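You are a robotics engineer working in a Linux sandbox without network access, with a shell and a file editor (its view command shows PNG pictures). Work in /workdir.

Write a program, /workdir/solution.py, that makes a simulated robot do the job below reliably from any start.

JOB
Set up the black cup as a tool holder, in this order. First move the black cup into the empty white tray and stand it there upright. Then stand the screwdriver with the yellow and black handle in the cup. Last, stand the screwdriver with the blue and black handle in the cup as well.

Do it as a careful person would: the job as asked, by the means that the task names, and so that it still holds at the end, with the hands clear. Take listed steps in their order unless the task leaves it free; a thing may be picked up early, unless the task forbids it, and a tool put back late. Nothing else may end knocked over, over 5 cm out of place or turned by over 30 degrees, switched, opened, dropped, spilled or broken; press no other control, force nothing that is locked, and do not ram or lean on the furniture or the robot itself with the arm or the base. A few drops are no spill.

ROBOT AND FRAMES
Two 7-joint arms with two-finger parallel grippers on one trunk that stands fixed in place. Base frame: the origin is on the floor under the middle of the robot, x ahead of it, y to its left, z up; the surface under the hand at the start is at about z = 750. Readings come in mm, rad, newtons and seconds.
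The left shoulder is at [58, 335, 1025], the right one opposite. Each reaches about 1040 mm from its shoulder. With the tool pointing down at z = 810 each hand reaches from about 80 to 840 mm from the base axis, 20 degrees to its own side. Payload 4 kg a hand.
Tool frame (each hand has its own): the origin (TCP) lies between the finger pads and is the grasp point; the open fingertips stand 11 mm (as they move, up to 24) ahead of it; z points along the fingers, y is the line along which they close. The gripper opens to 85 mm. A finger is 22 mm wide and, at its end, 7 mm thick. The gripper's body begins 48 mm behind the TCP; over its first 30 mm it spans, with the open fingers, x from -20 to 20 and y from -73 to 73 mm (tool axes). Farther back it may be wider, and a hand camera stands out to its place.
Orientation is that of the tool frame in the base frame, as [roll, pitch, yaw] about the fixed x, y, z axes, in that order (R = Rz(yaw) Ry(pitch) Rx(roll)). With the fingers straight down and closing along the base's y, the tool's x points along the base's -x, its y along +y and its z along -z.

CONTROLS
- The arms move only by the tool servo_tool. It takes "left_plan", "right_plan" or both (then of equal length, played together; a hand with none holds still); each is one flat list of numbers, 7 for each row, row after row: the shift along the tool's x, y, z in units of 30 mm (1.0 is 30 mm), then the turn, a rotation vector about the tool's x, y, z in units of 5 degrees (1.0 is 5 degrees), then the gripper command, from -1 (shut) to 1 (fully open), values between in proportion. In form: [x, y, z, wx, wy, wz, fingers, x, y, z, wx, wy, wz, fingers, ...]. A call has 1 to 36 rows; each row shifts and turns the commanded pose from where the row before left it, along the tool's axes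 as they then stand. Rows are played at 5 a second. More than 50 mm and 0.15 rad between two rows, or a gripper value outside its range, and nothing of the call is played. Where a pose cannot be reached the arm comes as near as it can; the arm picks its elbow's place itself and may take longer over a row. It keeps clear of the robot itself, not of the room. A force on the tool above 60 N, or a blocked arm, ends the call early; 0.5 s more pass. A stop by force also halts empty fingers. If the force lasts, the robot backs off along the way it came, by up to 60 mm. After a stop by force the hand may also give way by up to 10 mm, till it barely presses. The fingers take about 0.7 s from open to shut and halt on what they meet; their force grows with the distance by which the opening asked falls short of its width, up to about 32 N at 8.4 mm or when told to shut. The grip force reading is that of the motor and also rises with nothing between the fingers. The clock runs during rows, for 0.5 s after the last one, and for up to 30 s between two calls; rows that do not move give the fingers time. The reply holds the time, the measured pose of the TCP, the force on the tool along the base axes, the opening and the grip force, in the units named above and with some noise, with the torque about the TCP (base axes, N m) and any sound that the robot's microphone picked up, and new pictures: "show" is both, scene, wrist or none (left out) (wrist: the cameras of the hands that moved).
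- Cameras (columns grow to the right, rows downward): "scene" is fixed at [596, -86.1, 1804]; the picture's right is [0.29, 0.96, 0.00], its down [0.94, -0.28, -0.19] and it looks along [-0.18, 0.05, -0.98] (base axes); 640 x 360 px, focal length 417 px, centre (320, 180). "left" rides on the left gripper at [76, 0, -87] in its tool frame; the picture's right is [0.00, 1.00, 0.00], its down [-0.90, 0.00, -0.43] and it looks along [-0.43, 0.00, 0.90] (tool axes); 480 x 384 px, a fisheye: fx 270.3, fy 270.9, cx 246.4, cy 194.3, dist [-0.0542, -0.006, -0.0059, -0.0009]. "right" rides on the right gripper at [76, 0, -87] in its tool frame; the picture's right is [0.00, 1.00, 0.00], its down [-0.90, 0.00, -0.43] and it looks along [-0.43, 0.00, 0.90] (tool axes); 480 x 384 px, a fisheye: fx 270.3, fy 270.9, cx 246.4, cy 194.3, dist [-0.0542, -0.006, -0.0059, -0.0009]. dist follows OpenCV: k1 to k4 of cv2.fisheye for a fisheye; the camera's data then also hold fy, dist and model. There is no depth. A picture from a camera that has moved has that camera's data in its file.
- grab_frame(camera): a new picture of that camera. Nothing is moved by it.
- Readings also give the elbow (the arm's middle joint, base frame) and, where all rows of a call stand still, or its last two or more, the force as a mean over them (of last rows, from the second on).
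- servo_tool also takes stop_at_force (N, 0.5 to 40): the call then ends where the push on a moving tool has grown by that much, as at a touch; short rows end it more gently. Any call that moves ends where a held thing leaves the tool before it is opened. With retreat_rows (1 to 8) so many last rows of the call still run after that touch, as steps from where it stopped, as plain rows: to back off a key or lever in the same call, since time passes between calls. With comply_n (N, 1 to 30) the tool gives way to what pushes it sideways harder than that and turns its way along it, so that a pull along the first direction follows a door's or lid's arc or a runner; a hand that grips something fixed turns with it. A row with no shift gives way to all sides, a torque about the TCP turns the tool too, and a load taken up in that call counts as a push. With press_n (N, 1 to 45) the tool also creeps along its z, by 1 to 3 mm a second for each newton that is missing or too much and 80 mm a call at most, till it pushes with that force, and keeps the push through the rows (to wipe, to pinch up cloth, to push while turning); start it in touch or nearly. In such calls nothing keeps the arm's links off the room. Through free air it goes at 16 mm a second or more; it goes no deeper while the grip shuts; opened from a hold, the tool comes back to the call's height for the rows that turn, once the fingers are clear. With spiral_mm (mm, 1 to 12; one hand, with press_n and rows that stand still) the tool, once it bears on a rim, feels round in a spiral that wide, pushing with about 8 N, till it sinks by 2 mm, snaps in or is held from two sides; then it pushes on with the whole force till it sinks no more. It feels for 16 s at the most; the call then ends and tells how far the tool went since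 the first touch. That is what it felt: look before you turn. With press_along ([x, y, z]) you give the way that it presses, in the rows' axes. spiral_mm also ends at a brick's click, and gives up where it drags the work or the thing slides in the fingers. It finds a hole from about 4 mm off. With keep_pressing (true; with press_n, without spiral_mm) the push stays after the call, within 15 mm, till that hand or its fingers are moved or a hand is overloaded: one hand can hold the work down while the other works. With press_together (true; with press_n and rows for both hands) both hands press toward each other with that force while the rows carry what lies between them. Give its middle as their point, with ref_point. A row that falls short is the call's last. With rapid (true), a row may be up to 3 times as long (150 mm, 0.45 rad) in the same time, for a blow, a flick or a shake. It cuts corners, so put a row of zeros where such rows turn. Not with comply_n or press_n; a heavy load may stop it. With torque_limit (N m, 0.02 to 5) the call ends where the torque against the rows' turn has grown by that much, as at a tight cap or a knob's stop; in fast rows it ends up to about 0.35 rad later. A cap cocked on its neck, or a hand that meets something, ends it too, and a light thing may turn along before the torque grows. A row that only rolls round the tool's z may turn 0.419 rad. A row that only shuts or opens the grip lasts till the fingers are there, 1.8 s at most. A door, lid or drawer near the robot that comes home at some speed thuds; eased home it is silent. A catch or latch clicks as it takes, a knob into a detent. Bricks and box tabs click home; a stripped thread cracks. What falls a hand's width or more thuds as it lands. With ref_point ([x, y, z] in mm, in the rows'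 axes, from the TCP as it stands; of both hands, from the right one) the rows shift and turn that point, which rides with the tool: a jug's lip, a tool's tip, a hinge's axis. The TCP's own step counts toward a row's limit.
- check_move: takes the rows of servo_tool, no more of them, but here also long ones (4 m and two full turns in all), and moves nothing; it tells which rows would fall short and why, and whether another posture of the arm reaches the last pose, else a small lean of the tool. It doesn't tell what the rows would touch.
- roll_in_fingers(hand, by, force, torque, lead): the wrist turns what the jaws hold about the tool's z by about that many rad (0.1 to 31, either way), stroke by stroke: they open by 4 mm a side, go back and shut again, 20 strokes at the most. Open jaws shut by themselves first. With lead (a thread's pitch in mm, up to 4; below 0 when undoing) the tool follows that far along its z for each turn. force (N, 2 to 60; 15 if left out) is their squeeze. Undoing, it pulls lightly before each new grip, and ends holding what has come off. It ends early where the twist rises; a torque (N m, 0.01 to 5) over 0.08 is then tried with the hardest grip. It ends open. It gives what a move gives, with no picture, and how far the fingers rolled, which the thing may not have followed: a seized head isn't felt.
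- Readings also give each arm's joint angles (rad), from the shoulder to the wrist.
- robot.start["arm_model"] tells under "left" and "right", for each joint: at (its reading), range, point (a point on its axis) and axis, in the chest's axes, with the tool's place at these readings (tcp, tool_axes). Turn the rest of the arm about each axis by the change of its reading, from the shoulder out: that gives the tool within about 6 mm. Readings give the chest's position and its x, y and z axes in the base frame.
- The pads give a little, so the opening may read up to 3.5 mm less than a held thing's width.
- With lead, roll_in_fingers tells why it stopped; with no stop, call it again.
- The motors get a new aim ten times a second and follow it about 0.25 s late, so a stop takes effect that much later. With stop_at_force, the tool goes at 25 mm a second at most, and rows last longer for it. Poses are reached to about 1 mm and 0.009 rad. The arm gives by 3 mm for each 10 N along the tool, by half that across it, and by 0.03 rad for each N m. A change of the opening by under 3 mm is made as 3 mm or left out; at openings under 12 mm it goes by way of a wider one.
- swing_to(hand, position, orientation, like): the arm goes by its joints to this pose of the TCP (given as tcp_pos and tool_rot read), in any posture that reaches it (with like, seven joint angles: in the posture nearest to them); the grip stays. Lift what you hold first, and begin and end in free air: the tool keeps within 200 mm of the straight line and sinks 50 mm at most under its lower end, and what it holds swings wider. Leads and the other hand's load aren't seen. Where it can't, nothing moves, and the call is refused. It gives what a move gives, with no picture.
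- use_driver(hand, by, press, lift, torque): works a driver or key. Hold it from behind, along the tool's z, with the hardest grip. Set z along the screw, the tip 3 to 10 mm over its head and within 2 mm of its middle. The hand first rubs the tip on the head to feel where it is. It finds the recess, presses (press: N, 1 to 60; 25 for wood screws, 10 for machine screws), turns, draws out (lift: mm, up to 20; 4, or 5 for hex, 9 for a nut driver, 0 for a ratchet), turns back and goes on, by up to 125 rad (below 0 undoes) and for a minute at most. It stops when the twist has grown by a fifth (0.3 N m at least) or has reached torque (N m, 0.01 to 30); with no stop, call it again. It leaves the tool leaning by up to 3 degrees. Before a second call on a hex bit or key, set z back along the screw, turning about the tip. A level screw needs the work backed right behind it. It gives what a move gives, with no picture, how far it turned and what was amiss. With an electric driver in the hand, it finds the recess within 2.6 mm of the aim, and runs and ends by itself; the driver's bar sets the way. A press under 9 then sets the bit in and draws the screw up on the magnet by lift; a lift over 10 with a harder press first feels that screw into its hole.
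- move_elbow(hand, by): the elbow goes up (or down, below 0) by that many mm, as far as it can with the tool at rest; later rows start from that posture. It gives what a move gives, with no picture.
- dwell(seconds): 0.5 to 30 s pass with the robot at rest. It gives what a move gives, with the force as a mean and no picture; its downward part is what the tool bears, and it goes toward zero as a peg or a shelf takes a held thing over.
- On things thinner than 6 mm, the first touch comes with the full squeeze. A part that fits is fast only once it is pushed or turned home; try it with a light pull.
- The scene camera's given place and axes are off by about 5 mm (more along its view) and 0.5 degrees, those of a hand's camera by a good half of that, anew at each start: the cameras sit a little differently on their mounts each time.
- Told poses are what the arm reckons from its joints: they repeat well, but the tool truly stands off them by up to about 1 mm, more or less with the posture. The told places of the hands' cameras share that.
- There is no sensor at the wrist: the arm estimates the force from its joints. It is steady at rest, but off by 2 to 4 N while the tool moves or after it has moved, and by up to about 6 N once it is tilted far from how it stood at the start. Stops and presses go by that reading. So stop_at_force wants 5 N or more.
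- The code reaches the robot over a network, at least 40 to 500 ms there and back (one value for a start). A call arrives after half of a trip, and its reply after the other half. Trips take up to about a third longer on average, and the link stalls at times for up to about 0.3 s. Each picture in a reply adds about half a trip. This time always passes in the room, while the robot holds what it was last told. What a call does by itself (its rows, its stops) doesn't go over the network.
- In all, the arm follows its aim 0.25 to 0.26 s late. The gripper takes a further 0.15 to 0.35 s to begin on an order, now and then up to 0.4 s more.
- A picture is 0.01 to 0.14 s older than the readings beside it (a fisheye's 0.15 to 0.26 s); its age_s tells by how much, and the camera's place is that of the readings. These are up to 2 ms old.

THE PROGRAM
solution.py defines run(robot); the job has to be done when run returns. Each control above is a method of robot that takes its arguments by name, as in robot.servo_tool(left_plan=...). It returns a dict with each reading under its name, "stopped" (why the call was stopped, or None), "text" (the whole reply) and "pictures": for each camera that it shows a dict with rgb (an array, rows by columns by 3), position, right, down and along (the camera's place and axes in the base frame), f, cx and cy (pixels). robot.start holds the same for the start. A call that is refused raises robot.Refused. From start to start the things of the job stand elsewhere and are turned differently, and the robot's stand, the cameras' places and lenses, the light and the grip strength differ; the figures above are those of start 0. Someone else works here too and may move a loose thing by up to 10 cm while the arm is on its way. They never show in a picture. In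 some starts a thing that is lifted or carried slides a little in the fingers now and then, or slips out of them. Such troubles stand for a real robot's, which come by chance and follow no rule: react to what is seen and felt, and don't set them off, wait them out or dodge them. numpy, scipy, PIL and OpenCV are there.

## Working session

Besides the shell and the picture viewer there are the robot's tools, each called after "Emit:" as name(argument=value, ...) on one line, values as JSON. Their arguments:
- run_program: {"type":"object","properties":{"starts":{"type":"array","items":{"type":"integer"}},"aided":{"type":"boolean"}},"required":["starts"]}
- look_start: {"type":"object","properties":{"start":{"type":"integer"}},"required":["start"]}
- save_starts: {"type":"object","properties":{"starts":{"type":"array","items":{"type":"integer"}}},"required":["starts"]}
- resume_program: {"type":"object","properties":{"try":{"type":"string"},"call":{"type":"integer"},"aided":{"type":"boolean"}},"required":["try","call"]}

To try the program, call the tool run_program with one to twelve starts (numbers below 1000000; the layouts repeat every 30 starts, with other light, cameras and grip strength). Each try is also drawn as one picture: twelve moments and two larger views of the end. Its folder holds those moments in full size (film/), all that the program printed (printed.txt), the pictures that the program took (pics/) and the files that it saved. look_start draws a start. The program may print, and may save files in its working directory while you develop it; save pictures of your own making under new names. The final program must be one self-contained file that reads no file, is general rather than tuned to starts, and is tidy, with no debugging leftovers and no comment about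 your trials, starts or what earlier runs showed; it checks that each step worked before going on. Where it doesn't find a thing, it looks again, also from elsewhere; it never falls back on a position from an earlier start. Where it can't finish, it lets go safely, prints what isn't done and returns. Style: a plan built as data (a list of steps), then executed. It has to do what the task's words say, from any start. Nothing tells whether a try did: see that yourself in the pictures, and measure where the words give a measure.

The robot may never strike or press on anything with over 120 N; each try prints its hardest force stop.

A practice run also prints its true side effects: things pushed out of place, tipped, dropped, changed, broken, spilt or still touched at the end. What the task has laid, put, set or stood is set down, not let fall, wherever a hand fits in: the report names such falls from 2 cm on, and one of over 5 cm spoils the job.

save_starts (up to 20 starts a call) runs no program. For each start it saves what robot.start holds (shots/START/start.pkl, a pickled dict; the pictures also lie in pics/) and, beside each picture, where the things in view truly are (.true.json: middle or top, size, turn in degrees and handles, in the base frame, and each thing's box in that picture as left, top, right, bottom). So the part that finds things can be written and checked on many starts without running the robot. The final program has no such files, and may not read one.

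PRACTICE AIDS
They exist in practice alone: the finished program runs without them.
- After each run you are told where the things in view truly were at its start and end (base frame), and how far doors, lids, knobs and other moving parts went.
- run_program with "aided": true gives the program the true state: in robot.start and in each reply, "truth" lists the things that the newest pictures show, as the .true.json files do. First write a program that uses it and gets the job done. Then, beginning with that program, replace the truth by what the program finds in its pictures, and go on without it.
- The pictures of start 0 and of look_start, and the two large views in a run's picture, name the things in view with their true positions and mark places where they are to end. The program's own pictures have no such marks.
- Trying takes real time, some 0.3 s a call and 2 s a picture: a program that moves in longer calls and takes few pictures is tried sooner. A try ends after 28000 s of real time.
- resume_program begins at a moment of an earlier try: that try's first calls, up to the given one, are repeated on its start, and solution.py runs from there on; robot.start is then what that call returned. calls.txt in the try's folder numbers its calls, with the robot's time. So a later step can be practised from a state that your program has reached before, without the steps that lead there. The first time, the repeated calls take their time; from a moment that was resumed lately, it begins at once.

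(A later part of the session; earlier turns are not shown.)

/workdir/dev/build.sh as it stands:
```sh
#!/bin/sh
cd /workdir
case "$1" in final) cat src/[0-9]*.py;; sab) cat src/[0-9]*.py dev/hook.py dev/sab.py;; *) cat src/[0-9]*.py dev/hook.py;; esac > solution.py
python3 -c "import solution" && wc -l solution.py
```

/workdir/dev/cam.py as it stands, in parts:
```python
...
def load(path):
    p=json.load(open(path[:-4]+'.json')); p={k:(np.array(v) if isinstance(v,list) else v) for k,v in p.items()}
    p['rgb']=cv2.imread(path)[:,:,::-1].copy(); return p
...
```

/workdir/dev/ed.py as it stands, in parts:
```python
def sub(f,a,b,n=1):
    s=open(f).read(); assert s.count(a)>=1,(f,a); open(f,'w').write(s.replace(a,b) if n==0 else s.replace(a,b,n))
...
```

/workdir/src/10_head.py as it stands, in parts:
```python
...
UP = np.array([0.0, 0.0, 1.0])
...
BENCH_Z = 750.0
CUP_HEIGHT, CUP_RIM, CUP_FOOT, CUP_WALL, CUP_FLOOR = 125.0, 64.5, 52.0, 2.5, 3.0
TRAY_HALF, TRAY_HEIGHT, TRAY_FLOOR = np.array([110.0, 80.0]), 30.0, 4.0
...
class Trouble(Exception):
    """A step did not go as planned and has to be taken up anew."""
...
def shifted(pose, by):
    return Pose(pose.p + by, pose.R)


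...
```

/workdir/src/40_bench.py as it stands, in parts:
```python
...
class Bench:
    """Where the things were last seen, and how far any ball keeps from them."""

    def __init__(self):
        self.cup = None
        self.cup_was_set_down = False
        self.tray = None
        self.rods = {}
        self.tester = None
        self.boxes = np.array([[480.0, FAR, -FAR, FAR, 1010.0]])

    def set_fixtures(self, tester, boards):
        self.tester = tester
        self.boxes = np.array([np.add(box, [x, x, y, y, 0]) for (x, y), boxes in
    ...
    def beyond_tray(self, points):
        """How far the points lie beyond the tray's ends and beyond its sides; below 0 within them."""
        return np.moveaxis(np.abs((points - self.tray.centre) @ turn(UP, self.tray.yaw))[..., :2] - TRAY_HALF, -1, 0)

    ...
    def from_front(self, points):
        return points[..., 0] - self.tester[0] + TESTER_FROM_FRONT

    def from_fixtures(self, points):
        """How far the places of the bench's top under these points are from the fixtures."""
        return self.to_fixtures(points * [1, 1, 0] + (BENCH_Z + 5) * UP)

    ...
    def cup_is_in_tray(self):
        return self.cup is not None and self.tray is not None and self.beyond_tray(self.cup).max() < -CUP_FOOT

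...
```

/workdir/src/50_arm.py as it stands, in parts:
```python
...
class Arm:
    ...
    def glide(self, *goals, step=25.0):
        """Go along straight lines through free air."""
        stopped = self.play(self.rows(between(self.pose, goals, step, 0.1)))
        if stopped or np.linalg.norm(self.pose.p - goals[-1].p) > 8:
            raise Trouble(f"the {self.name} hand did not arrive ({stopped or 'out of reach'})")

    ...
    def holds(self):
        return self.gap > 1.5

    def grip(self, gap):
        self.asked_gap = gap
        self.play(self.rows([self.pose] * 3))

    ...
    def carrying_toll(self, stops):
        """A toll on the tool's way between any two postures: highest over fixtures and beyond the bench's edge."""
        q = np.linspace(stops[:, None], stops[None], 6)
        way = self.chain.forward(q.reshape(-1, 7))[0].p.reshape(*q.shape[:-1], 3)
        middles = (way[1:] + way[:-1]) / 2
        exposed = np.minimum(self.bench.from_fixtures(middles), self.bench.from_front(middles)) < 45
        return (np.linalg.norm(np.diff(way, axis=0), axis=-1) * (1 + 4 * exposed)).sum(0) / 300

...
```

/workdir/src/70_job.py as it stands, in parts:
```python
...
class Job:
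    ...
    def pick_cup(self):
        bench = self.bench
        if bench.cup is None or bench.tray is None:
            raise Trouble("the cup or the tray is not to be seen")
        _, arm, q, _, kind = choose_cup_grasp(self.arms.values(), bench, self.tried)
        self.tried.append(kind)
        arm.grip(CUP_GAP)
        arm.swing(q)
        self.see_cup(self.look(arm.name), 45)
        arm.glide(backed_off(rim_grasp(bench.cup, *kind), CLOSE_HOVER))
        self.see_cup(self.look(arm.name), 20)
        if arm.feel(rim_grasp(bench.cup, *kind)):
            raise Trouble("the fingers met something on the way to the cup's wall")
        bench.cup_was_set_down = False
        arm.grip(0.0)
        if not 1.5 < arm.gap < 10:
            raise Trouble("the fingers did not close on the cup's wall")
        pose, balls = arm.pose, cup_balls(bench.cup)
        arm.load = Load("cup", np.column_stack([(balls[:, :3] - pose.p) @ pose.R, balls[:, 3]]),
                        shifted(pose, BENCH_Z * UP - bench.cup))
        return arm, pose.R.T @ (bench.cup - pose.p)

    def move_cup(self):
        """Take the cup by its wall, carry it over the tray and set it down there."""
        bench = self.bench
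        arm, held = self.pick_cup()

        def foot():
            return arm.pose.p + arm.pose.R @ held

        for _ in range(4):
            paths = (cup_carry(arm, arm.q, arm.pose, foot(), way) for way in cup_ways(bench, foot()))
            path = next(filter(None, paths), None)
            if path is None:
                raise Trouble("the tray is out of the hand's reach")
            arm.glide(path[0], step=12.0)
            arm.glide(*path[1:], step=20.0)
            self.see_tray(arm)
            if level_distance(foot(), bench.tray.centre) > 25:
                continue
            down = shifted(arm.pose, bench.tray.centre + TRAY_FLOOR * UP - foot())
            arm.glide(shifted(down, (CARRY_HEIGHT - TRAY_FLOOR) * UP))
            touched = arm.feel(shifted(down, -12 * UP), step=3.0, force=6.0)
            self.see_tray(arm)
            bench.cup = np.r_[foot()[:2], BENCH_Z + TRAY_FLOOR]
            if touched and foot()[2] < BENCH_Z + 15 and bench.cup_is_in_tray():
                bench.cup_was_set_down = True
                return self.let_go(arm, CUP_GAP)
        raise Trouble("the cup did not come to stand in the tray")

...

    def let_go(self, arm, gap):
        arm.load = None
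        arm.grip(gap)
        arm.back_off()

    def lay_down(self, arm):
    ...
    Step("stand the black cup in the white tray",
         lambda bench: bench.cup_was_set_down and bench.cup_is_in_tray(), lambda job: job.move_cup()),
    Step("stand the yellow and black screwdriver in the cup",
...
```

```bash
cd /workdir && cat src/20_chain.py src/30_view.py src/35_find.py
```

```text
# ---------------------------------------------------------------- arm model

class Chain:
    """Forward and inverse kinematics of one arm, for many postures at once."""

    NEUTRAL = np.array([0.0, 0.3, 0.0, 1.4, 0.0, 0.8, 0.0])
    STIFFNESS = np.array([0.05, 0.1, 0.5, 0.0, 0.15, 0.05, 0.05])
    MARGIN = np.array([0.3, 0.3, 0.3, 0.1, 0.3, 0.15, 0.3])

    def __init__(self, model, chest):
        self.at = np.array(model["at"])
        self.axis = unit(model["axis"])
        self.point = np.array(model["point"]) + chest
        self.tcp = np.array(model["tcp"]) + chest
        self.tool = Rotation.from_matrix(np.array(model["tool_axes"]).T).as_matrix()
        self.low, self.high = np.array(model["range"]).T + np.outer([1, -1], self.MARGIN)

    def forward(self, q):
        """The tool poses, and the joints' axes and points, at the postures q."""
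        R, t = np.tile(np.eye(3), (len(q), 1, 1)), np.zeros((len(q), 3))
        joint_axes, points = [], []
        for axis, point, angle in zip(self.axis, self.point, (q - self.at).T):
            joint_axes.append(R @ axis)
            points.append(R @ point + t)
            R = R @ turn(axis, angle)
            t = points[-1] - R @ point
        return Pose(R @ self.tcp + t, R @ self.tool), np.stack(joint_axes, 1), np.stack(points, 1)

    def solve(self, goal, q, rounds=12, relax=0.0):
        """Postures near q that reach the stacked goals, and which of them do."""
        for left in range(rounds, -1, -1):
            pose, joint_axes, points = self.forward(q)
            miss = np.hstack([(goal.p - pose.p) / 300, (pose.R @ turn_between(pose.R, goal.R)[..., None])[..., 0]])
            size = np.linalg.norm(miss, axis=1, keepdims=True)
            if not left:
                return q, size[:, 0] < 0.005
            J = np.concatenate([np.cross(joint_axes, pose.p[:, None] - points) / 300, joint_axes], 2)
            ease = relax * self.STIFFNESS * (self.NEUTRAL - q) * (left > 5)
            want = miss * np.minimum(1, 0.5 / (size + 1e-9)) - (ease[:, None] @ J)[:, 0]
            damping = (1e-3 + 0.05 * np.minimum(size, 0.5))[..., None] * np.eye(6)
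            step = J @ np.linalg.solve(np.swapaxes(J, 1, 2) @ J + damping, want[..., None])
            q = np.clip(q + ease + step[..., 0], self.low, self.high)

    def strain(self, q):
        """How awkward the postures are: far from neutral, close to a joint's end or stretched out."""
        room = np.minimum(q - self.low, self.high - q)
        stretch = 2 * np.exp(-(q[:, 3] / 0.4) ** 2)
        return (self.STIFFNESS * (q - self.NEUTRAL) ** 2).sum(-1) + np.exp(-room / 0.15).sum(-1) + stretch

    def postures(self, goal, now):
        """The easiest elbow-up posture for each stacked goal, and which goals have one."""
        seeds = np.array([[self.at[0] + self.at[2] * np.sign(self.axis[0, 2] * self.axis[2, 2]), 0.4, 0, 1.4, 0, bend, roll]
                          for bend in (1.2, -0.5) for roll in (-2.0, 0.0, 2.0)])
        count = len(goal.p)
        many = Pose(*(np.repeat(part, len(seeds), 0) for part in goal))
        q, good = self.solve(many, np.tile(seeds, (count, 1)), rounds=40, relax=0.6)
        good &= self.forward(q)[2][:, 3, 2] > self.point[1, 2] + 20
        cost = np.where(good, self.strain(q) + 0.05 * np.abs(q - now).max(1), np.inf).reshape(count, -1)
        return q.reshape(count, -1, 7)[np.arange(count), cost.argmin(1)], np.isfinite(cost.min(1))

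    def follow(self, q, legs):
        """Track a list of stacked goals from the postures q: the last postures, success and worst strain."""
        good, worst = np.ones(len(q), bool), self.strain(q)
        for goal in legs:
            q, reached = self.solve(goal, q)
            good, worst = good & reached, np.maximum(worst, self.strain(q))
        return q, good, worst

    def balls(self, q, tool_balls):
        """Centres and radii of balls that fill the arm and what rides on its tool, at the postures q."""
        pose, _, points = self.forward(q)
        parts = np.linspace(0, 1, 6)[:, None]
        links = [points[:, None, a] + parts * (points[:, None, b] - points[:, None, a]) for a, b in ((1, 3), (3, 5))]
        return np.concatenate([to_base(pose, tool_balls[:, :3])] + links, 1), np.r_[tool_balls[:, 3], [62.0] * 12]


# ---------------------------------------------------------------- pictures

class View:
    """One picture as maps of brightness and colour, which are read at points of the base frame."""

    def __init__(self, picture, blockers):
        self.picture = picture
        self.eye = np.array(picture["position"], float)
        self.frame = np.column_stack([picture["right"], picture["down"], picture["along"]])
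        rgb = cv2.GaussianBlur(picture["rgb"].astype(np.float32), (0, 0), 0.7)
        rgb[self.covered(blockers)] = np.nan
        tint = self.tint(rgb)
        red, green, blue = np.moveaxis(np.minimum(rgb / tint, 245 / tint.max()), -1, 0)
        self.maps = {"bright": np.log((red + green + blue) / 3 + 8),
                     "yellow": (np.minimum(red, green + 25) - blue) / (red + 30),
                     "blue": (blue - np.maximum(red, green - 20)) / (blue + 30)}
        mat = self.at("bright", grid_points(BENCH_Z)[60:200:2, 140:260:2])
        self.grey = np.nanmedian(mat if np.isfinite(mat).sum() > 60 else self.maps["bright"])

    def project(self, points):
        """Columns and rows of the points, far outside the picture for those behind the camera."""
        picture = self.picture
        x, y, z = np.moveaxis((points - self.eye) @ self.frame, -1, 0)
        scale = 1 / np.maximum(z, 1e-3)
        if picture.get("model") == "fisheye":
            radius = np.hypot(x, y) + 1e-9
            angle = np.arctan2(radius, z)
            bent = angle * np.polyval([*picture["dist"][::-1], 1], angle * angle)
            scale = np.where(angle < 0.95, bent, 10) / radius
        return picture["cx"] + picture["f"] * x * scale, picture["cy"] + picture.get("fy", picture["f"]) * y * scale

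    def pixel_size(self, point):
        return np.linalg.norm(point - self.eye, axis=-1) / self.picture["f"]

    def doubt(self, point):
        """How far off, in mm, this camera may place something near the point: more from afar and from aslant."""
        sight = self.eye - point
        return 0.012 * (sight @ sight) / max(sight[2], 50.0)

    def covered(self, balls):
        """The pixels that the balls (x, y, z, radius) cover."""
        mask = np.zeros(self.picture["rgb"].shape[:2], np.uint8)
        for column, row, radius in zip(*self.project(balls[:, :3]), balls[:, 3] / self.pixel_size(balls[:, :3])):
            if max(abs(column), abs(row)) < 1500:
                cv2.circle(mask, (int(column), int(row)), int(radius + 2), 1, -1)
        return mask > 0

    def without(self, balls):
        """The same view with what lies behind the balls left out."""
        view, hidden = copy(self), self.covered(balls)
        view.maps = {name: np.where(hidden, np.float32("nan"), image) for name, image in self.maps.items()}
        return view

    def read(self, image, points):
        """The image's values at the points; NaN where they are hidden or out of the picture."""
        columns, rows = (part.astype(np.float32).reshape(-1, part.shape[-1]) for part in self.project(points))
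        values = [cv2.remap(image, columns[first:first + 30000], rows[first:first + 30000], cv2.INTER_LINEAR,
                            borderValue=np.nan) for first in range(0, len(rows), 30000)]
        return np.concatenate(values).reshape(points.shape[:-1])

    def at(self, name, points):
        return self.read(self.maps[name], points)

    def tint(self, rgb):
        """The colour cast, taken from the bench, which is grey."""
        points = grid_points(BENCH_Z)[40:220:3, 80:320:3]
        shares = [self.read((rgb[..., k] + 5) / (rgb.mean(-1) + 5), points) for k in range(3)]
        return np.nanmedian(shares, (1, 2)).astype(np.float32) if np.isfinite(shares).sum() > 60 else np.float32(1)


def grid_points(z):
    cells = np.stack(np.meshgrid(*map(np.arange, GRID_SHAPE), indexing="ij"), -1)
    return np.dstack([GRID_CORNER + GRID_STEP * cells, np.full(GRID_SHAPE, z)])


# ---------------------------------------------------------------- finding things
# A "votes" function tells, for each trial placing of a shape, how well each of its edges shows in a
# view: from -1 to 1, NaN where it is hidden.  `blur` is how far off, in mm, a trial may still be.

FULL_COLOUR = {"yellow": 0.3, "blue": 0.2}


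def lattice(*ranges):
    return np.stack(np.meshgrid(*ranges, indexing="ij"), -1).reshape(-1, len(ranges)).astype(float)


def on_plane(trials, z):
    return np.column_stack([trials[:, :2], np.full(len(trials), z)])


def agreement(votes, least=0.5):
    """The mean vote; hidden edges count as 0 once less than `least` of them is seen."""
    seen = np.isfinite(votes)
    return np.where(seen, votes, 0).sum(-1) / np.maximum(seen.sum(-1), least * votes.shape[-1])


def climb(score, start, spread, rounds=5):
    """The parameters near `start` with the highest score."""
    best, rng = np.array(start, float), np.random.default_rng(0)
    for narrowing in 0.6 ** np.arange(rounds):
        steps = narrowing * np.multiply(spread, rng.normal(size=(25 * len(best), len(best))))
        trials = best + np.vstack([0 * best, steps])
        best = trials[score(trials).argmax()]
    return best


def leads(views, votes, trials, blur, count=2):
    """The most promising trials: a few from each view, with their first two parameters apart."""
    found = []
    for view in views:
        values = np.concatenate([agreement(votes(view, trials[first:first + 3000], blur), 0.7)
                                 for first in range(0, len(trials), 3000)])
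        for _ in range(count):
            best = trials[values.argmax()]
            if values.max() > 0.25 and all(level_distance(best, other) > 15 for other in found):
                found.append(best)
            values[level_distance(trials, best) < 40] = -1
    return found


def fit(view, votes, start, spread):
    """The parameters near `start` that fit one view best, how well they do and how much of the shape shows."""
    for blur, narrowing in ((7.0, 1.0), (3.0, 0.5), (0.0, 0.2)):
        start = climb(lambda trials: agreement(votes(view, trials, blur)), start, narrowing * np.array(spread), 3)
    last = votes(view, start[None], 2.0)
    return start, agreement(last)[0], np.isfinite(last).mean()


def locate(views, votes, starts, spread, enough):
    """The parameters, near one of `starts`, on which the views agree best, and how well; None if none shows the shape."""
    best, best_value = None, 0.0
    for start in starts:
        found, values, shown = map(np.array, zip(*(fit(view, votes, start, spread) for view in views)))
        if values.max() >= enough:
            doubt = np.array([view.doubt(np.r_[start[:2], BENCH_Z]) for view in views])
            mean = np.average(found, 0, (values >= enough) * (values * shown / doubt ** 2) ** 2)
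            value = (values * shown)[level_distance(found, mean) < 12 + 1.5 * doubt].sum() / (shown.sum() + 0.2)
            if value > best_value:
                best, best_value = mean, value
    return best, best_value


def edge_votes(view, name, points, outward, blur, full):
    """Whether the map is higher, by `full`, just inside the points than just outside them."""
    sight = unit(points - view.eye)
    outward = unit(outward - sight * (outward * sight).sum(-1, keepdims=True))
    reach = np.hypot(blur, 1.5 * view.pixel_size(points[:, :1]))[..., None] * outward
    return np.clip((view.at(name, points - reach) - view.at(name, points + reach)) / full, -1, 1)


def box_outline(half, count):
    """Points round a level rectangle at the origin, and the outward direction at each."""
    along = np.linspace(-0.85, 0.85, count)[:, None]
    outward = heading(np.arange(4) * np.pi / 2)
    points = [out * half[k % 2] + np.cross(UP, out) * half[1 - k % 2] * along for k, out in enumerate(outward)]
    return np.vstack(points), np.repeat(outward, count, 0)


def tray_votes(view, trials, blur):
    """Trials are (x, y, yaw): a white rectangle."""
    outline, outward = box_outline(TRAY_HALF, 4 if blur > 10 else 10)
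    spin = np.swapaxes(turn(UP, trials[:, 2]), 1, 2)
    points, outward = on_plane(trials, BENCH_Z + TRAY_HEIGHT)[:, None] + outline @ spin, outward @ spin
    white = np.clip((view.at("bright", points - 15 * outward) - view.grey - 0.3) / 0.3, 0, 1)
    return white * edge_votes(view, "bright", points, outward, blur, 0.35)


def cup_votes(view, feet, blur):
    """Trials are the middles of the foot: the mouth is black, and the outer wall darker than the bench."""
    x, y, z = (view.eye - feet).T[..., None]
    taper = (CUP_RIM - CUP_FOOT) / CUP_HEIGHT
    facing, flank = np.arctan2(y, x), np.arccos(np.minimum(1, (CUP_FOOT + taper * z) / np.hypot(x, y)))
    round_rim = np.linspace(-np.pi, np.pi, 16 if blur > 7 else 36, endpoint=False)
    outward = heading(facing + round_rim)
    rim = feet[:, None] + (CUP_RIM - 1.5) * outward + CUP_HEIGHT * UP
    black = np.clip((view.grey - view.at("bright", rim - (5 + blur) * outward)) / 0.35, 0, 1)
    full = np.where(np.abs(round_rim) < flank, 0.25, 0.45)
    mouth = black * edge_votes(view, "bright", rim, -outward, np.hypot(blur, 3.5), full)
    aside, down = np.array([(-1, 0.3), (-1, 0.6), (-1, 0.9), (-0.6, 1), (-0.2, 1), (0.2, 1), (0.6, 1), (1, 0.9), (1, 0.6), (1, 0.3)]).T
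    height = CUP_HEIGHT * (1 - down * np.minimum(1, flank / 0.3))
    outward = heading(facing + aside * flank)
    wall = feet[:, None] + (CUP_FOOT + taper * height)[..., None] * outward + height[..., None] * UP
    return np.hstack([mouth, edge_votes(view, "bright", wall, -outward, np.hypot(blur, 2.5), 0.3)])


def find_tray(views, near=None):
    spots = (np.arange(220, 800, 14), np.arange(-360, 360, 14)) if near is None else around(near, 14)
    starts = leads(views, tray_votes, lattice(*spots, np.radians(np.arange(0, 180, 12))), 15.0, 1)
    found, _ = locate(views, tray_votes, starts, (10, 10, 0.08), 0.75)
    return None if found is None else Tray(np.r_[found[:2], BENCH_Z], found[2])


def find_cup(views, z, near=None):
    def votes(view, trials, blur):
        return cup_votes(view, on_plane(trials, z), blur)

    spots = (np.arange(250, 1120, 9), np.arange(-420, 420, 9)) if near is None else around(near, 7)
    found, value = locate(views, votes, leads(views, votes, lattice(*spots), 8.0), (10, 10), 0.6 if near is None else 0.5)
    return np.r_[found, z] if value > 0.3 else None


def around(point, step):
    offsets = np.arange(-126, 127, step)
    return point[0] + offsets, point[1] + offsets


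def find_fixture(views, half, z, side):
    """The middle of the blue fixture of this half size that stands square to the robot on that side."""
    points = grid_points(z)
    blue = agreement(np.dstack([np.clip(view.at("blue", points) / 0.12 - 0.4, 0, 1) for view in views]), 0.01)

    def within(margin):
        size = tuple(int(cells) | 1 for cells in 2 * (np.array(half[::-1]) + margin) / GRID_STEP)
        return cv2.boxFilter(blue, -1, size, normalize=False, borderType=cv2.BORDER_CONSTANT)

    frame = 2 * within(0) - within(-14) - 0.5 * within(14)
    frame[(side * points[..., 1] < 50) | (side * points[..., 1] > 450)] = 0
    cell = np.unravel_index(frame.argmax(), frame.shape)
    return points[cell][:2] if frame[cell] > 450 else None


def band_votes(view, rods, colour, blur, border, end):
    """Trials are stacked Rods: the outline of a coloured band that reaches from the black grip to an end of the handle."""
    butt, axis, way = rods.butt[:, None], rods.axis[:, None], np.sign(end - border)
    middle = butt + (border + 7 * way) * axis
    sight, reach = unit(middle - view.eye), np.hypot(np.clip(blur, 1.5, 7.0), 1.5 * view.pixel_size(middle))
    across = unit(np.cross(axis, sight))
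    facing, onward = np.cross(axis, across), way * np.cross(sight, across)

    def surface(station, sideways):
        """Points of the side that faces the camera; `sideways` is from -1 to 1 across the silhouette."""
        station, sideways = (part[..., None] for part in np.broadcast_arrays(station + 0 * reach, sideways))
        return butt + station * axis + np.interp(station, *PROFILE) * (sideways * across + np.sqrt(1 - sideways ** 2) * facing)

    sides, stations = np.array([-1, 1, -1, 1]), border + way * np.array([5, 5, 9, 9])
    inside = [surface(stations, sides * np.maximum(1 - reach / HANDLE_RADIUS, 0.3))]
    outside = [surface(stations, sides) + (sides * reach)[..., None] * across]

    along = way * reach / np.maximum(np.abs((onward * axis).sum(-1)), 0.3)
    inside.append(surface(border + np.clip(along, -7, 7), [-0.5, 0, 0.5]))
    outside.append(surface(border - along, [-0.5, 0, 0.5]))

    ways, stations = unit(onward + np.array([[-0.6], [0.6]]) * across), np.linspace(border, end, 10)
    slant = (ways * axis).sum(-1, keepdims=True)
    station = stations[(stations * slant + np.interp(stations, *PROFILE) * np.sqrt(1 - slant ** 2)).argmax(-1)][..., None]
    outline = butt + station * axis + np.interp(station, *PROFILE) * unit(ways - slant * axis)
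    inside.append(outline - np.minimum(reach, 5)[..., None] * ways)
    outside.append(outline + reach[..., None] * ways)

    inside, outside = (np.maximum(view.at(colour, np.hstack(points)), 0) for points in (inside, outside))
    return np.clip((inside - outside) / FULL_COLOUR[colour], -1, 1)


def handle_votes(view, rods, colour, blur):
    return np.hstack([band_votes(view, rods, colour, blur, *band) for band in ((CAP_END, 0), (COLLAR_START, HANDLE_END))])


def rod_votes(view, rods, colour, blur):
    """Trials are stacked Rods: the handle's bands stand out in colour, and the shaft in brightness."""
    if blur > 5:
        return handle_votes(view, rods, colour, blur)
    shaft = rods.butt[:, None] + np.linspace(120, DRIVER_LENGTH[colour] - 22, 5)[:, None] * rods.axis[:, None]
    reach = 5 + np.hypot(blur, 1.5 * view.pixel_size(shaft))[..., None]
    across = reach * unit(np.cross(rods.axis[:, None], shaft - view.eye))
    left, middle, right = (view.at("bright", shaft + side * across) for side in (-1, 0, 1))
    line = np.clip((np.abs(2 * middle - left - right) - np.abs(left - right)) / 0.6, 0, 1)
    return np.hstack([handle_votes(view, rods, colour, blur), line])


def lying_rods(trials, lie=FLAT):
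    """Trials are (x, y, yaw) of the middle of the handle."""
    axis = unit(heading(trials[:, 2]) + lie[1] * UP)
    return Rod(on_plane(trials, BENCH_Z + lie[0]) - HANDLE_END / 2 * axis, axis)


def single(rods):
    return Rod(rods.butt[0], rods.axis[0])


def fit_lying(views, colour, allowed, lie):
    """The screwdriver that lies like this and fits the views best, and how well it does."""
    def votes(view, trials, blur):
        return rod_votes(view, lying_rods(trials, lie), colour, blur) * allowed(on_plane(trials, BENCH_Z))[:, None]

    points = grid_points(BENCH_Z + lie[0] + 5)
    starts = []
    for view in views:
        tint = np.clip(np.nan_to_num(view.at(colour, points)) / FULL_COLOUR[colour], 0, 1.5)
        blob = cv2.GaussianBlur(tint, (0, 0), 1.5) - cv2.GaussianBlur(tint, (0, 0), 5)
        cells = (blob == ndimage.maximum_filter(blob, 5)) & (blob > 0.15) & allowed(points)
        if cells.any():
            spots = lattice(np.arange(cells.sum()), np.radians(np.arange(0, 360, 6)), [-43, 40])
            middles = points[cells][spots[:, 0].astype(int)] - spots[:, 2:] * heading(spots[:, 1])
            starts += leads([view], votes, np.column_stack([middles[:, :2], spots[:, 1]]), 6.0)
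    starts += [start + [0, 0, np.pi] for start in starts]
    found, value = locate(views, votes, starts, (7, 7, 0.1), 0.55)
    return None if found is None else single(lying_rods(found[None], lie)), value


def find_lying(views, colour, allowed, lies, sure):
    """A screwdriver that lies in one of these ways, best of all flat, where `allowed`; None if it is less than `sure`."""
    best, best_value = None, sure
    for lie in lies:
        rod, value = fit_lying(views, colour, allowed, lie)
        value -= 0 if lie == FLAT else 0.08
        if value > best_value:
            best, best_value = rod, value
        if best_value > 0.72:
            break
    return best


def resting_radius(lean):
    """How far from the cup's axis a handle's axis passes the rim that it leans on."""
    return CUP_RIM - CUP_WALL - WAIST_RADIUS / np.cos(lean)


def leaning_rods(trials, cup, colour):
    """Trials are (x, y) of where the handle rests on the cup's rim, the lean, and its turn from straight out."""
    at_rim, lean = on_plane(trials, cup[2] + CUP_HEIGHT), np.clip(trials[:, 2:3], 0.05, 0.73)
    toward = heading(np.arctan2(trials[:, 1] - cup[1], trials[:, 0] - cup[0]) + trials[:, 3])
    axis = -np.sin(lean) * toward - np.cos(lean) * UP
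    return Rod(at_rim - (DRIVER_LENGTH[colour] - (CUP_HEIGHT - CUP_FLOOR) / np.cos(lean)) * axis, axis)


def find_standing(views, colour, cup):
    """A screwdriver that stands on its tip in the cup, as told by the views from above it; None if there is none."""
    def votes(view, trials, blur):
        off_rim = np.abs(level_distance(trials[:, :2], cup[:2]) - resting_radius(trials[:, 2]))
        return handle_votes(view, leaning_rods(trials, cup, colour), colour, blur) - (off_rim[:, None] / 30) ** 2

    views = [view for view in views if view.doubt(cup) < 8]
    angle, off_rim, skew = lattice(np.radians(np.arange(0, 360, 5)), [-6, 0, 6], np.arange(-4, 5) / 4).T
    starts = []
    for lean in np.radians([10, 18, 28, 39]):
        at_rim = cup + (resting_radius(lean) + off_rim[:, None]) * heading(angle)
        starts += leads(views, votes, np.column_stack([at_rim[:, :2], np.full_like(skew, lean), skew]), 4.0, 1)
    found, _ = locate(views, votes, starts, (3, 3, 0.08, 0.2), 0.65)
    return None if found is None else single(leaning_rods(found[None], cup, colour))


def find_slide(view, pose, colour, held):
    """How far a screwdriver has slid along itself from `held`, in the tool frame; None if it doesn't show like that."""
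    def votes(view, trials, blur):
        slide, off_axis, off_side, pivot = np.clip(trials, [-60, -6, -5, -0.15], [60, 6, 5, 0.15]).T[..., None]
        across, lever = np.cross(held.axis, [0, 1, 0]), np.dot(held.butt, held.axis)
        butt = held.butt + slide * held.axis + (off_axis + lever * pivot) * across + off_side * [0, 1, 0]
        rods = Rod(to_base(pose, butt), unit(held.axis + pivot * across) @ pose.R.T)
        return rod_votes(view, rods, colour, np.hypot(blur, 2.0))

    trials = lattice(np.arange(-54, 43, 4), [-4, 0, 4], [-3, 0, 3], [-0.1, 0, 0.1])
    found, value, _ = fit(view, votes, trials[agreement(votes(view, trials, 4.0), 0.7).argmax()], (4, 3, 2, 0.06))
    return found[0] if value > 0.45 else None
```

```bash
cd /workdir && cat dev/sab.py dev/ed.py dev/brief.py && cat dev/hook.py
```

```text
# ---- deliberate drops, to practise the recovery
_SAB=dict(cup=1,yellow=1,blue=1)
def _rng():
    if not hasattr(_D.job,'rng'): _D.job.rng=np.random.default_rng(int(abs(_D.job.robot.start['left_tcp_pos'][0]*1000+_D.job.robot.start['pictures']['scene']['position'][0]*77))); _D.job.drops={}
    return _D.job.rng
def _drop(arm):
    n=arm.load.name; _D.job.drops[n]=_D.job.drops.get(n,0)+1; _p('   SABOTAGE',n,arm.pose.p); arm.load=None; arm.grip(60.0); arm.play(arm.rows([arm.pose]*6)); raise Trouble('sabotage')
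def _swing(self,goal,f=Arm.swing):
    rng=_rng()
    if self.load and traceback.extract_stack()[-2].name=='stand_screwdriver' and _D.job.drops.get(self.load.name,0)<_SAB[self.load.name]:
        way=np.vstack([self.q,self.route(goal)]); Q=np.vstack([np.linspace(a,b,40) for a,b in zip(way,way[1:])])
        P=self.chain.forward(Q)[0].p; s=np.r_[0,np.cumsum(np.linalg.norm(np.diff(P,axis=0),axis=1))]
        k=min(np.searchsorted(s,rng.uniform(20,170)),len(Q)-1)
        for j in list(range(39,k,40))+[k]: self.swing_straight(Q[j])
        _drop(self)
    return f(self,goal)
Arm.swing=_swing
def _glide(self,*goals,f=Arm.glide,**k):
    rng=_rng()
    if self.load and self.load.name=='cup' and len(goals)>2 and _D.job.drops.get('cup',0)<_SAB['cup']:
        P=between(self.pose,goals,10,.1); held=self.pose.R.T@(np.r_[_D.job.bench.cup[:2],BENCH_Z+60]-self.pose.p); d=rng.uniform(-45,30)
        P=[p for p in P if _D.job.bench.beyond_tray(p.p+p.R@held).max()>d]
        f(self,*P,step=20.); _drop(self)
    return f(self,*goals,**k)
Arm.glide=_glide
def sub(f,a,b,n=1):
    s=open(f).read(); assert s.count(a)>=1,(f,a); open(f,'w').write(s.replace(a,b) if n==0 else s.replace(a,b,n))
def cut(f,a,b,new):
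    s=open(f).read(); i=s.index(a); j=s.index(b,i) if b else len(s); open(f,'w').write(s[:i]+new+s[j:])
import sys,re
# print the lines round each trouble, the truth moves, and the choices
for run in sys.argv[1:]:
    L=open(f'/workdir/runs/{run}/log.txt').read().split('\n'); keep=set()
    for i,l in enumerate(L):
        if 'Trouble' in l or 'Traceback' in l: keep|=set(range(max(4,i-3),i+1))
        if i>3 and ('TRUTH' in l or 'choose' in l): keep.add(i)
        if 'REFUSED' in l: L[i]=l[:60]; keep.add(i)
    print('==',run); [print(re.sub(' +',' ',L[i])[:170]) for i in sorted(keep)]


# ======== development hooks (not part of the final program)
import pickle, traceback, time as _time
np.set_printoptions(precision=1, suppress=True, linewidth=220)
_N={'yellow':'cross screwdriver','blue':'flat screwdriver'}
class _D: T={}; vals=[]; log=[]; out=[]; job=None; last={}
def _p(*a): _D.out.append('%6.1f '%(_D.job.readings['time_s'] if _D.job else 0)+' '.join(str(x) for x in a))
def _trod(col):
    t=_D.T.get(_N[col])
    if not t: return None
    a=unit(np.array(t['centre'])-t['handles'][0]); y=np.radians(t['yaw']); ti=np.radians(t['tilt'])
    b=np.array([np.cos(y)*np.cos(ti),np.sin(y)*np.cos(ti),np.sin(ti)])
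    c=[b*[s,s,u] for s in(1,-1) for u in(1,-1)]; b=max(c,key=lambda v:v@a); a=b if b@a>0.998 else a
    return Rod(np.array(t['centre'])-a*DRIVER_LENGTH[col]/2,a)
def _truth(r):
    for t in r.get('truth') or []:
        _D.T[t['name']]=t
        if t['name'] in('cup','parts tray',*_N.values()):
            o=_D.last.get(t['name']); c=np.array(t['centre'])
            held=[a.load.name for a in _D.job.arms.values() if a.load] if _D.job else []
            if (o is None or np.linalg.norm(o-c)>4) and t['name'] not in [_N.get(h,h) for h in held]: _p('   TRUTH',t['name'],t['centre'],'yaw',t['yaw'],'tilt',t['tilt']); _D.last[t['name']]=c
class _R:
    def __init__(s,r): s.r=r; s.start=r.start; s.Refused=r.Refused; s.n=0
    def __getattr__(s,k):
        def f(**kw):
            s.n+=1
            try: r=getattr(s.r,k)(**kw)
            except s.Refused as e: _p('REFUSED',k,e,kw if k=='swing_to' else '',[a.q for a in _D.job.arms.values()]); raise
            _truth(r)
            if k=='grab_frame':
                j=_D.job; c=kw['camera']
                _D.log.append(dict(tag=traceback.extract_stack()[-4].name if traceback.extract_stack()[-3].name in('look',) else traceback.extract_stack()[-3].name,cam=c,pic=r['pictures'][c],truth=list(_D.T.values()),rd={a:b for a,b in j.readings.items() if a not in('pictures','truth')},
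                    blockers=np.vstack([a.balls(c) for a in j.arms.values()]),load={a.name:a.load and (a.load.name,a.load.balls) for a in j.arms.values()},tester=j.bench.tester,call=s.n))
            elif k!='check_move':
                h=kw.get('hand') or ('left' if 'left_plan' in kw else 'right')
                ex=[l for l in r['text'].split('\n') if l.split(':')[0] not in s.start and 'mean force' not in l and 'mean force' not in l.replace('_',' ') and 'joints allow' not in l and l.strip()]
                if r['stopped'] or ex or 'stop_at_force' in kw: _p('  #%d'%s.n,k,h,np.array(r[h+'_tcp_pos']),'gap',r[h+'_finger_gap'],'F',r[h+'_wrist_force'],(r['stopped'] or '')[:70],[e[:90] for e in ex if 'topped' not in e[:12]] or '')
            return r
        return f
def _wrap(name,show):
    f=globals()[name]
    def g(*a,**k):
        t=_time.time(); _D.vals=[]; r=f(*a,**k)
        try: m=show(r,*a,**k)
        except Exception as e: m='hook error %r'%e
        _p('  ',name,m,'[pic %d, %.1fs]'%(len(_D.log)-1,_time.time()-t)); return r
    globals()[name]=g
def _ec(r,n): return 'None' if r is None else '%s err %s'%(r,(r[:2]-_D.T[n]['centre'][:2]) if n in _D.T else '')
def _er(r,col):
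    if r is None: return col+' None'
    t=_trod(col); return '%s %s v%.2f'%(col,r.butt,max(_D.vals))+(' err %s %.0f°'%(r.butt-t.butt,np.degrees(np.arccos(min(1,r.axis@t.axis)))) if t else '')
_loc=locate
def locate(*a):
    r=_loc(*a); _D.val=r[1]; _D.vals.append(r[1]); return r
def _eh(r,v,pose,col,held):
    d=lambda h:'(%.0f %.0f %.0f %.0f°)'%(*h.butt,np.degrees(np.arctan2(h.axis[2],h.axis[0])))
    t=_trod(col); return 'assumed %s slide %s true %s'%(d(held),r if r is None else round(r),d(in_tool(pose,t)) if t else '')
_wrap('find_cup',lambda r,*a:_ec(r,'cup')+' v%.2f'%_D.val); _wrap('find_tray',lambda r,*a:_ec(r and r.centre,'parts tray')+(' cup %s tilt %s'%(_D.T['cup']['centre'],_D.T['cup']['tilt']) if len(a)>1 and 'cup' in _D.T else ''))
_wrap('find_lying',lambda r,v,col,*a:_er(r,col)); _wrap('find_standing',lambda r,v,col,*a:_er(r,col)); _wrap('find_slide',_eh)
_wrap('choose_cup_grasp',lambda r,*a:'%s %s c%.1f'%(r.arm.name,np.degrees(r.kind[:2]),r.cost))
_wrap('choose_grasp',lambda r,*a:'%s s%d g%d b%.0f w%d r%.0f c%.1f'%(r.arm.name,*r.kind[:2],np.degrees(r.kind[2]),r.kind[3],np.degrees(r.kind[4]),r.cost))
def _lg(self,arm,gap,f=Job.let_go): _p('   let_go',arm.name,arm.pose.p,arm.load and arm.load.name); return f(self,arm,gap)
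Job.let_go=_lg
_ji=Job.__init__
def _init(s,r): _ji(s,r); _D.job=s
Job.__init__=_init
_run=run; _print=print
def print(*a): _p(*a); _print('%.0f'%_D.job.readings['time_s'],*a) if not a[0].startswith('Next') else None
def run(robot):
    _D.T={}; _D.log=[]; _D.out=[]; _D.job=None; _D.last={}
    try: _truth(robot.start); _run(_R(robot))
    except Exception: _D.out.append(traceback.format_exc()); _print(traceback.format_exc()[-600:])
    finally:
        open('log.txt','w').write('\n'.join(_D.out)+'\n')
        for e in _D.log: e['pic']=dict(e['pic'],rgb=cv2.imencode('.png',e['pic']['rgb'])[1])
        pickle.dump(_D.log,open('log.pkl','wb'))
```

```bash
cd /workdir/src && python3 - <<'E'
import sys; sys.path.insert(0,'../dev')
from ed import sub
sub('40_bench.py',"self.cup_was_set_down = False","self.cup_in_doubt = False")
sub('70_job.py',"""        bench.cup_was_set_down = False
        arm.grip(0.0)
""","""        may_be_askew = bench.cup_in_doubt and bench.beyond_tray(bench.cup).max() < 2 * CUP_FOOT
        bench.cup_in_doubt = True
        arm.grip(0.0)
""")
sub('70_job.py',"""                        shifted(pose, BENCH_Z * UP - bench.cup))
""","""                        shifted(pose, BENCH_Z * UP - bench.cup))
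        if may_be_askew:
            arm.glide(shifted(pose, TRAY_HEIGHT * UP), step=12.0)
            raise Trouble("the cup may have come down on the tray's rim and has to be set level first")
""")
sub('70_job.py',"""                bench.cup_was_set_down = True
""","")
sub('70_job.py',"""    def let_go(self, arm, gap):
        arm.load = None
""","""    def let_go(self, arm, gap):
        if arm.load and arm.load.name == "cup" and arm.holds():
            self.bench.cup_in_doubt = False
        arm.load = None
""")
sub('70_job.py',"lambda bench: bench.cup_was_set_down and bench.cup_is_in_tray()","lambda bench: bench.cup_is_in_tray() and not bench.cup_in_doubt")
sub('40_bench.py','''    """Where the things were last seen, and how far any ball keeps from them."""
''','''    """Where the things were last seen, and how far any ball keeps from them.

    The cup is in doubt from when it is gripped until a hand has set it down.
    """
''')
sub('50_arm.py',"highest over fixtures and beyond the bench's edge","highest over fixtures and toward the bench's edge")
sub('50_arm.py',"exposed = np.minimum(self.bench.from_fixtures(middles), self.bench.from_front(middles)) < 45",
 "exposed = (self.bench.from_fixtures(middles) < 45) + np.exp(-np.maximum(self.bench.from_front(middles) - 60, 0) / 70)")
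E
cd .. && sed -i 's/_SAB=dict(cup=1,yellow=1,blue=1)/_SAB=dict(cup=1,yellow=0,blue=0)/' dev/sab.py && dev/build.sh sab
```

```text
1492 solution.py
```

Emit:
run_program(starts=[61,82,35,47], aided=true)

```text
start 61: the program ran to its end; ended at 1966 s after 545 calls; force stops 0; side effects: black cup tipped; picture: runs/020_start61/film.png
truly, at the start (base frame, mm): cup middle [991.0, -98.0, 813.0], turned 165.0 degrees; parts tray middle [489.0, 140.0, 765.0], turned -10.0 degrees; cross screwdriver middle [622.0, 240.0, 765.0], turned -90.0 degrees; flat screwdriver middle [482.0, -211.0, 765.0], turned 60.0 degrees; tester hood middle [723.0, -265.0, 837.0], turned to -0.0 degrees (shut 0.0, open 92.0)
truly, at the end (base frame, mm): cup middle [1022.0, -223.0, 810.0], turned -169.0 degrees; parts tray middle [489.0, 140.0, 765.0], turned -10.0 degrees; cross screwdriver middle [622.0, 240.0, 765.0], turned -90.0 degrees; flat screwdriver middle [482.0, -211.0, 765.0], turned 60.0 degrees
truly, parts that move: tester hood turns from 0 (shut) to 92 (open) degrees: -0 at the start, -0 to -0 on the way, -0 at the end; test button slides from 0 (shut) to 3 (open) mm: -0 at the start, -0 to -0 on the way, -0 at the end; back belt switch turns from -50 (shut) to 50 (open) degrees: 0 at the start, 0 to 0 on the way, 0 at the end; belt speed dial turns from -90 (shut) to 90 (open) degrees: 0 at the start, 0 to 0 on the way, 0 at the end; sliding clamp rail slides from 0 (shut) to 14 (open) mm: -0 at the start, -0 to -0 on the way, -0 at the end; inspect button slides from 0 (shut) to 3 (open) mm: -0 at the start, -0 to -0 on the way, -0 at the end; read code button slides from 0 (shut) to 3 (open) mm: -0 at the start, -0 to -0 on the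 way, -0 at the end; calibrate button slides from 0 (shut) to 3 (open) mm: -0 at the start, -0 to -0 on the way, -0 at the end
66 Trouble: the right hand did not arrive (stopped in row 5 (right hand): the held thing left the tool; the commanded pose is now the measured one).
176 Trouble: the cup or the tray is not to be seen.
282 Trouble: the cup or the tray is not to be seen.
388 Trouble: the cup or the tray is not to be seen.
497 Trouble: the cup or the tray is not to be seen.
604 Trouble: the cup or the tray is not to be seen.
714 Trouble: the cup or the tray is not to be seen.
821 Trouble: the cup or the tray is not to be seen.
925 Trouble: the cup or the tray is not to be seen.
1027 Trouble: the cup or the tray is not to be seen.
1128 Trouble: the cup or the tray is not to be seen.
1230 Trouble: the cup or the tray is not to be seen.
1332 Trouble: the cup or the tray is not to be seen.
1433 Trouble: the cup or the tray is not to be seen.
1537 Trouble: the cup or the tray is not to be seen.
1643 Trouble: the cup or the tray is not to be seen.
1746 Trouble: the cup or the tray is not to be seen.
1856 Trouble: the cup or the tray is not to be seen.
1966 Not done: stand the black cup in the white tray; stand the yellow and black screwdriver in the cup; stand the blue and black screwdriver in the cup.

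start 82: the program ran to its end; ended at 549 s after 219 calls; force stops 0; side effects: none; picture: runs/020_start82/film.png
truly, at the start (base frame, mm): cup middle [886.0, -234.0, 813.0], turned 58.0 degrees; parts tray middle [433.0, -81.0, 765.0], turned 89.0 degrees; cross screwdriver middle [425.0, 305.0, 765.0], turned 111.0 degrees; flat screwdriver middle [502.0, -437.0, 765.0], turned 15.0 degrees; tester hood middle [673.0, -315.0, 837.0], turned to -0.0 degrees (shut 0.0, open 92.0)
truly, at the end (base frame, mm): cup middle [440.0, -82.0, 817.0], turned 171.0 degrees; parts tray middle [444.0, -86.0, 765.0], turned 87.0 degrees; cross screwdriver middle [477.0, -103.0, 860.0], turned 150.0 degrees; flat screwdriver middle [419.0, -127.0, 862.0], turned 48.0 degrees
truly, parts that move: tester hood turns from 0 (shut) to 92 (open) degrees: -0 at the start, -0 to -0 on the way, -0 at the end; inspect button slides from 0 (shut) to 3 (open) mm: -0 at the start, -0 to -0 on the way, -0 at the end; read code button slides from 0 (shut) to 3 (open) mm: -0 at the start, -0 to -0 on the way, -0 at the end; test button slides from 0 (shut) to 3 (open) mm: -0 at the start, -0 to -0 on the way, -0 at the end; belt speed dial turns from -90 (shut) to 90 (open) degrees: 0 at the start, 0 to 0 on the way, 0 at the end; tool drawer slides from 0 (shut) to 380 (open) mm: 0 at the start, 0 to 0 on the way, 0 at the end; calibrate button slides from 0 (shut) to 3 (open) mm: -0 at the start, -0 to -0 on the way, -0 at the end; blue bar lamp switch turns from -35 (shut) to 35 (open) degrees: 35 at the start, 35 to 35 on the way, 35 at the end
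83 Trouble: sabotage.
132 Trouble: the cup may have come down on the tray's rim and has to be set level first.
364 Trouble: the right hand did not arrive (stopped in row 6 (right hand): the held thing left the tool; the commanded pose is now the measured one).
427 Trouble: the right hand did not arrive (stopped in row 6 (right hand): the held thing left the tool; the commanded pose is now the measured one).
549 The job is done.

start 35: the program ran to its end; ended at 1977 s after 548 calls; force stops 0; side effects: black cup tipped; picture: runs/020_start35/film.png
truly, at the start (base frame, mm): cup middle [737.0, -115.0, 813.0], turned 124.0 degrees; parts tray middle [492.0, -88.0, 765.0], turned -177.0 degrees; cross screwdriver middle [546.0, 330.0, 765.0], turned 82.0 degrees; flat screwdriver middle [554.0, -350.0, 765.0], turned -127.0 degrees; power board middle [716.0, 132.0, 781.0], turned -90.0 degrees; power board middle [716.0, 205.0, 781.0], turned -92.0 degrees; plug-in relay middle [734.0, 194.0, 771.0], turned -92.0 degrees; board tray middle [716.0, 205.0, 761.0], turned -90.0 degrees; power board middle [716.0, 278.0, 781.0], turned -89.0 degrees
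truly, at the end (base frame, mm): cup middle [707.0, -78.0, 810.0], turned 98.0 degrees; parts tray middle [492.0, -88.0, 765.0], turned -177.0 degrees; cross screwdriver middle [546.0, 330.0, 765.0], turned 82.0 degrees; flat screwdriver middle [554.0, -350.0, 765.0], turned -127.0 degrees
truly, parts that move: inspect button slides from 0 (shut) to 3 (open) mm: -0 at the start, -0 to -0 on the way, -0 at the end; tester hood turns from 0 (shut) to 92 (open) degrees: -0 at the start, -0 to -0 on the way, -0 at the end; test button slides from 0 (shut) to 3 (open) mm: -0 at the start, -0 to -0 on the way, -0 at the end; tool drawer slides from 0 (shut) to 380 (open) mm: 0 at the start, 0 to 0 on the way, 0 at the end; read code button slides from 0 (shut) to 3 (open) mm: -0 at the start, -0 to -0 on the way, -0 at the end; calibrate button slides from 0 (shut) to 3 (open) mm: -0 at the start, -0 to -0 on the way, -0 at the end; blue bar lamp switch turns from -35 (shut) to 35 (open) degrees: 35 at the start, 35 to 35 on the way, 35 at the end; ring light dial turns from -100 (shut) to 100 (open) degrees: 100 at the start, 100 to 100 on the way, 100 at the end
77 Trouble: sabotage.
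182 Trouble: the cup or the tray is not to be seen.
287 Trouble: the cup or the tray is not to be seen.
393 Trouble: the cup or the tray is not to be seen.
501 Trouble: the cup or the tray is not to be seen.
608 Trouble: the cup or the tray is not to be seen.
718 Trouble: the cup or the tray is not to be seen.
823 Trouble: the cup or the tray is not to be seen.
926 Trouble: the cup or the tray is not to be seen.
1030 Trouble: the cup or the tray is not to be seen.
1131 Trouble: the cup or the tray is not to be seen.
1235 Trouble: the cup or the tray is not to be seen.
1341 Trouble: the cup or the tray is not to be seen.
1446 Trouble: the cup or the tray is not to be seen.
1553 Trouble: the cup or the tray is not to be seen.
1658 Trouble: the cup or the tray is not to be seen.
1762 Trouble: the cup or the tray is not to be seen.
1870 Trouble: the cup or the tray is not to be seen.
1977 Not done: stand the black cup in the white tray; stand the yellow and black screwdriver in the cup; stand the blue and black screwdriver in the cup.

start 47: the program ran to its end; ended at 1224 s after 381 calls; force stops 0; side effects: black cup tipped; black cup was dropped, not set down; picture: runs/020_start47/film.png
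truly, at the start (base frame, mm): cup middle [923.0, -167.0, 813.0], turned -65.0 degrees; parts tray middle [556.0, -64.0, 765.0], turned -120.0 degrees; cross screwdriver middle [541.0, 350.0, 765.0], turned -142.0 degrees; flat screwdriver middle [517.0, -402.0, 765.0], turned 141.0 degrees; tester hood middle [773.0, -215.0, 837.0], turned to -0.0 degrees (shut 0.0, open 92.0); test button middle [755.0, -360.0, 794.0], slid to -0.0 (shut 0.0, open 3.0)
truly, at the end (base frame, mm): cup middle [624.0, 229.0, 813.0], turned 1.0 degrees; parts tray middle [556.0, -66.0, 765.0], turned -120.0 degrees; cross screwdriver middle [541.0, 350.0, 765.0], turned -142.0 degrees; flat screwdriver middle [517.0, -402.0, 765.0], turned 141.0 degrees
truly, parts that move: tester hood turns from 0 (shut) to 92 (open) degrees: -0 at the start, -0 to -0 on the way, -0 at the end; test button slides from 0 (shut) to 3 (open) mm: -0 at the start, -0 to -0 on the way, -0 at the end; back belt switch turns from -50 (shut) to 50 (open) degrees: 0 at the start, 0 to 0 on the way, 0 at the end; belt speed dial turns from -90 (shut) to 90 (open) degrees: 0 at the start, 0 to 0 on the way, 0 at the end; main switch turns from 0 (shut) to 90 (open) degrees: 90 at the start, 90 to 90 on the way, 90 at the end; front belt switch turns from -50 (shut) to 50 (open) degrees: 0 at the start, 0 to 0 on the way, 0 at the end; clamp switch turns from -35 (shut) to 35 (open) degrees: -35 at the start, -35 to -35 on the way, -35 at the end; inspect button slides from 0 (shut) to 3 (open) mm: -0 at the start, -0 to -0 on the way, -0 at the end
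90 Trouble: sabotage.
137 Trouble: the cup is not where it was.
251 Trouble: the cup or the tray is not to be seen.
299 Trouble: the fingers met something on the way to the cup's wall.
348 Trouble: the cup is not where it was.
397 Trouble: the cup is not where it was.
461 Trouble: the cup is not where it was.
507 Trouble: the cup is not where it was.
625 Trouble: the cup or the tray is not to be seen.
745 Trouble: the cup or the tray is not to be seen.
805 Trouble: the cup is not where it was.
850 Trouble: the cup is not where it was.
896 Trouble: the cup is not where it was.
1009 Trouble: the cup or the tray is not to be seen.
1054 Trouble: the cup is not where it was.
1106 Trouble: the fingers met something on the way to the cup's wall.
1149 Trouble: the cup is not where it was.
1193 Trouble: the fingers met something on the way to the cup's wall.
1224 Not done: stand the black cup in the white tray; stand the yellow and black screwdriver in the cup.
```

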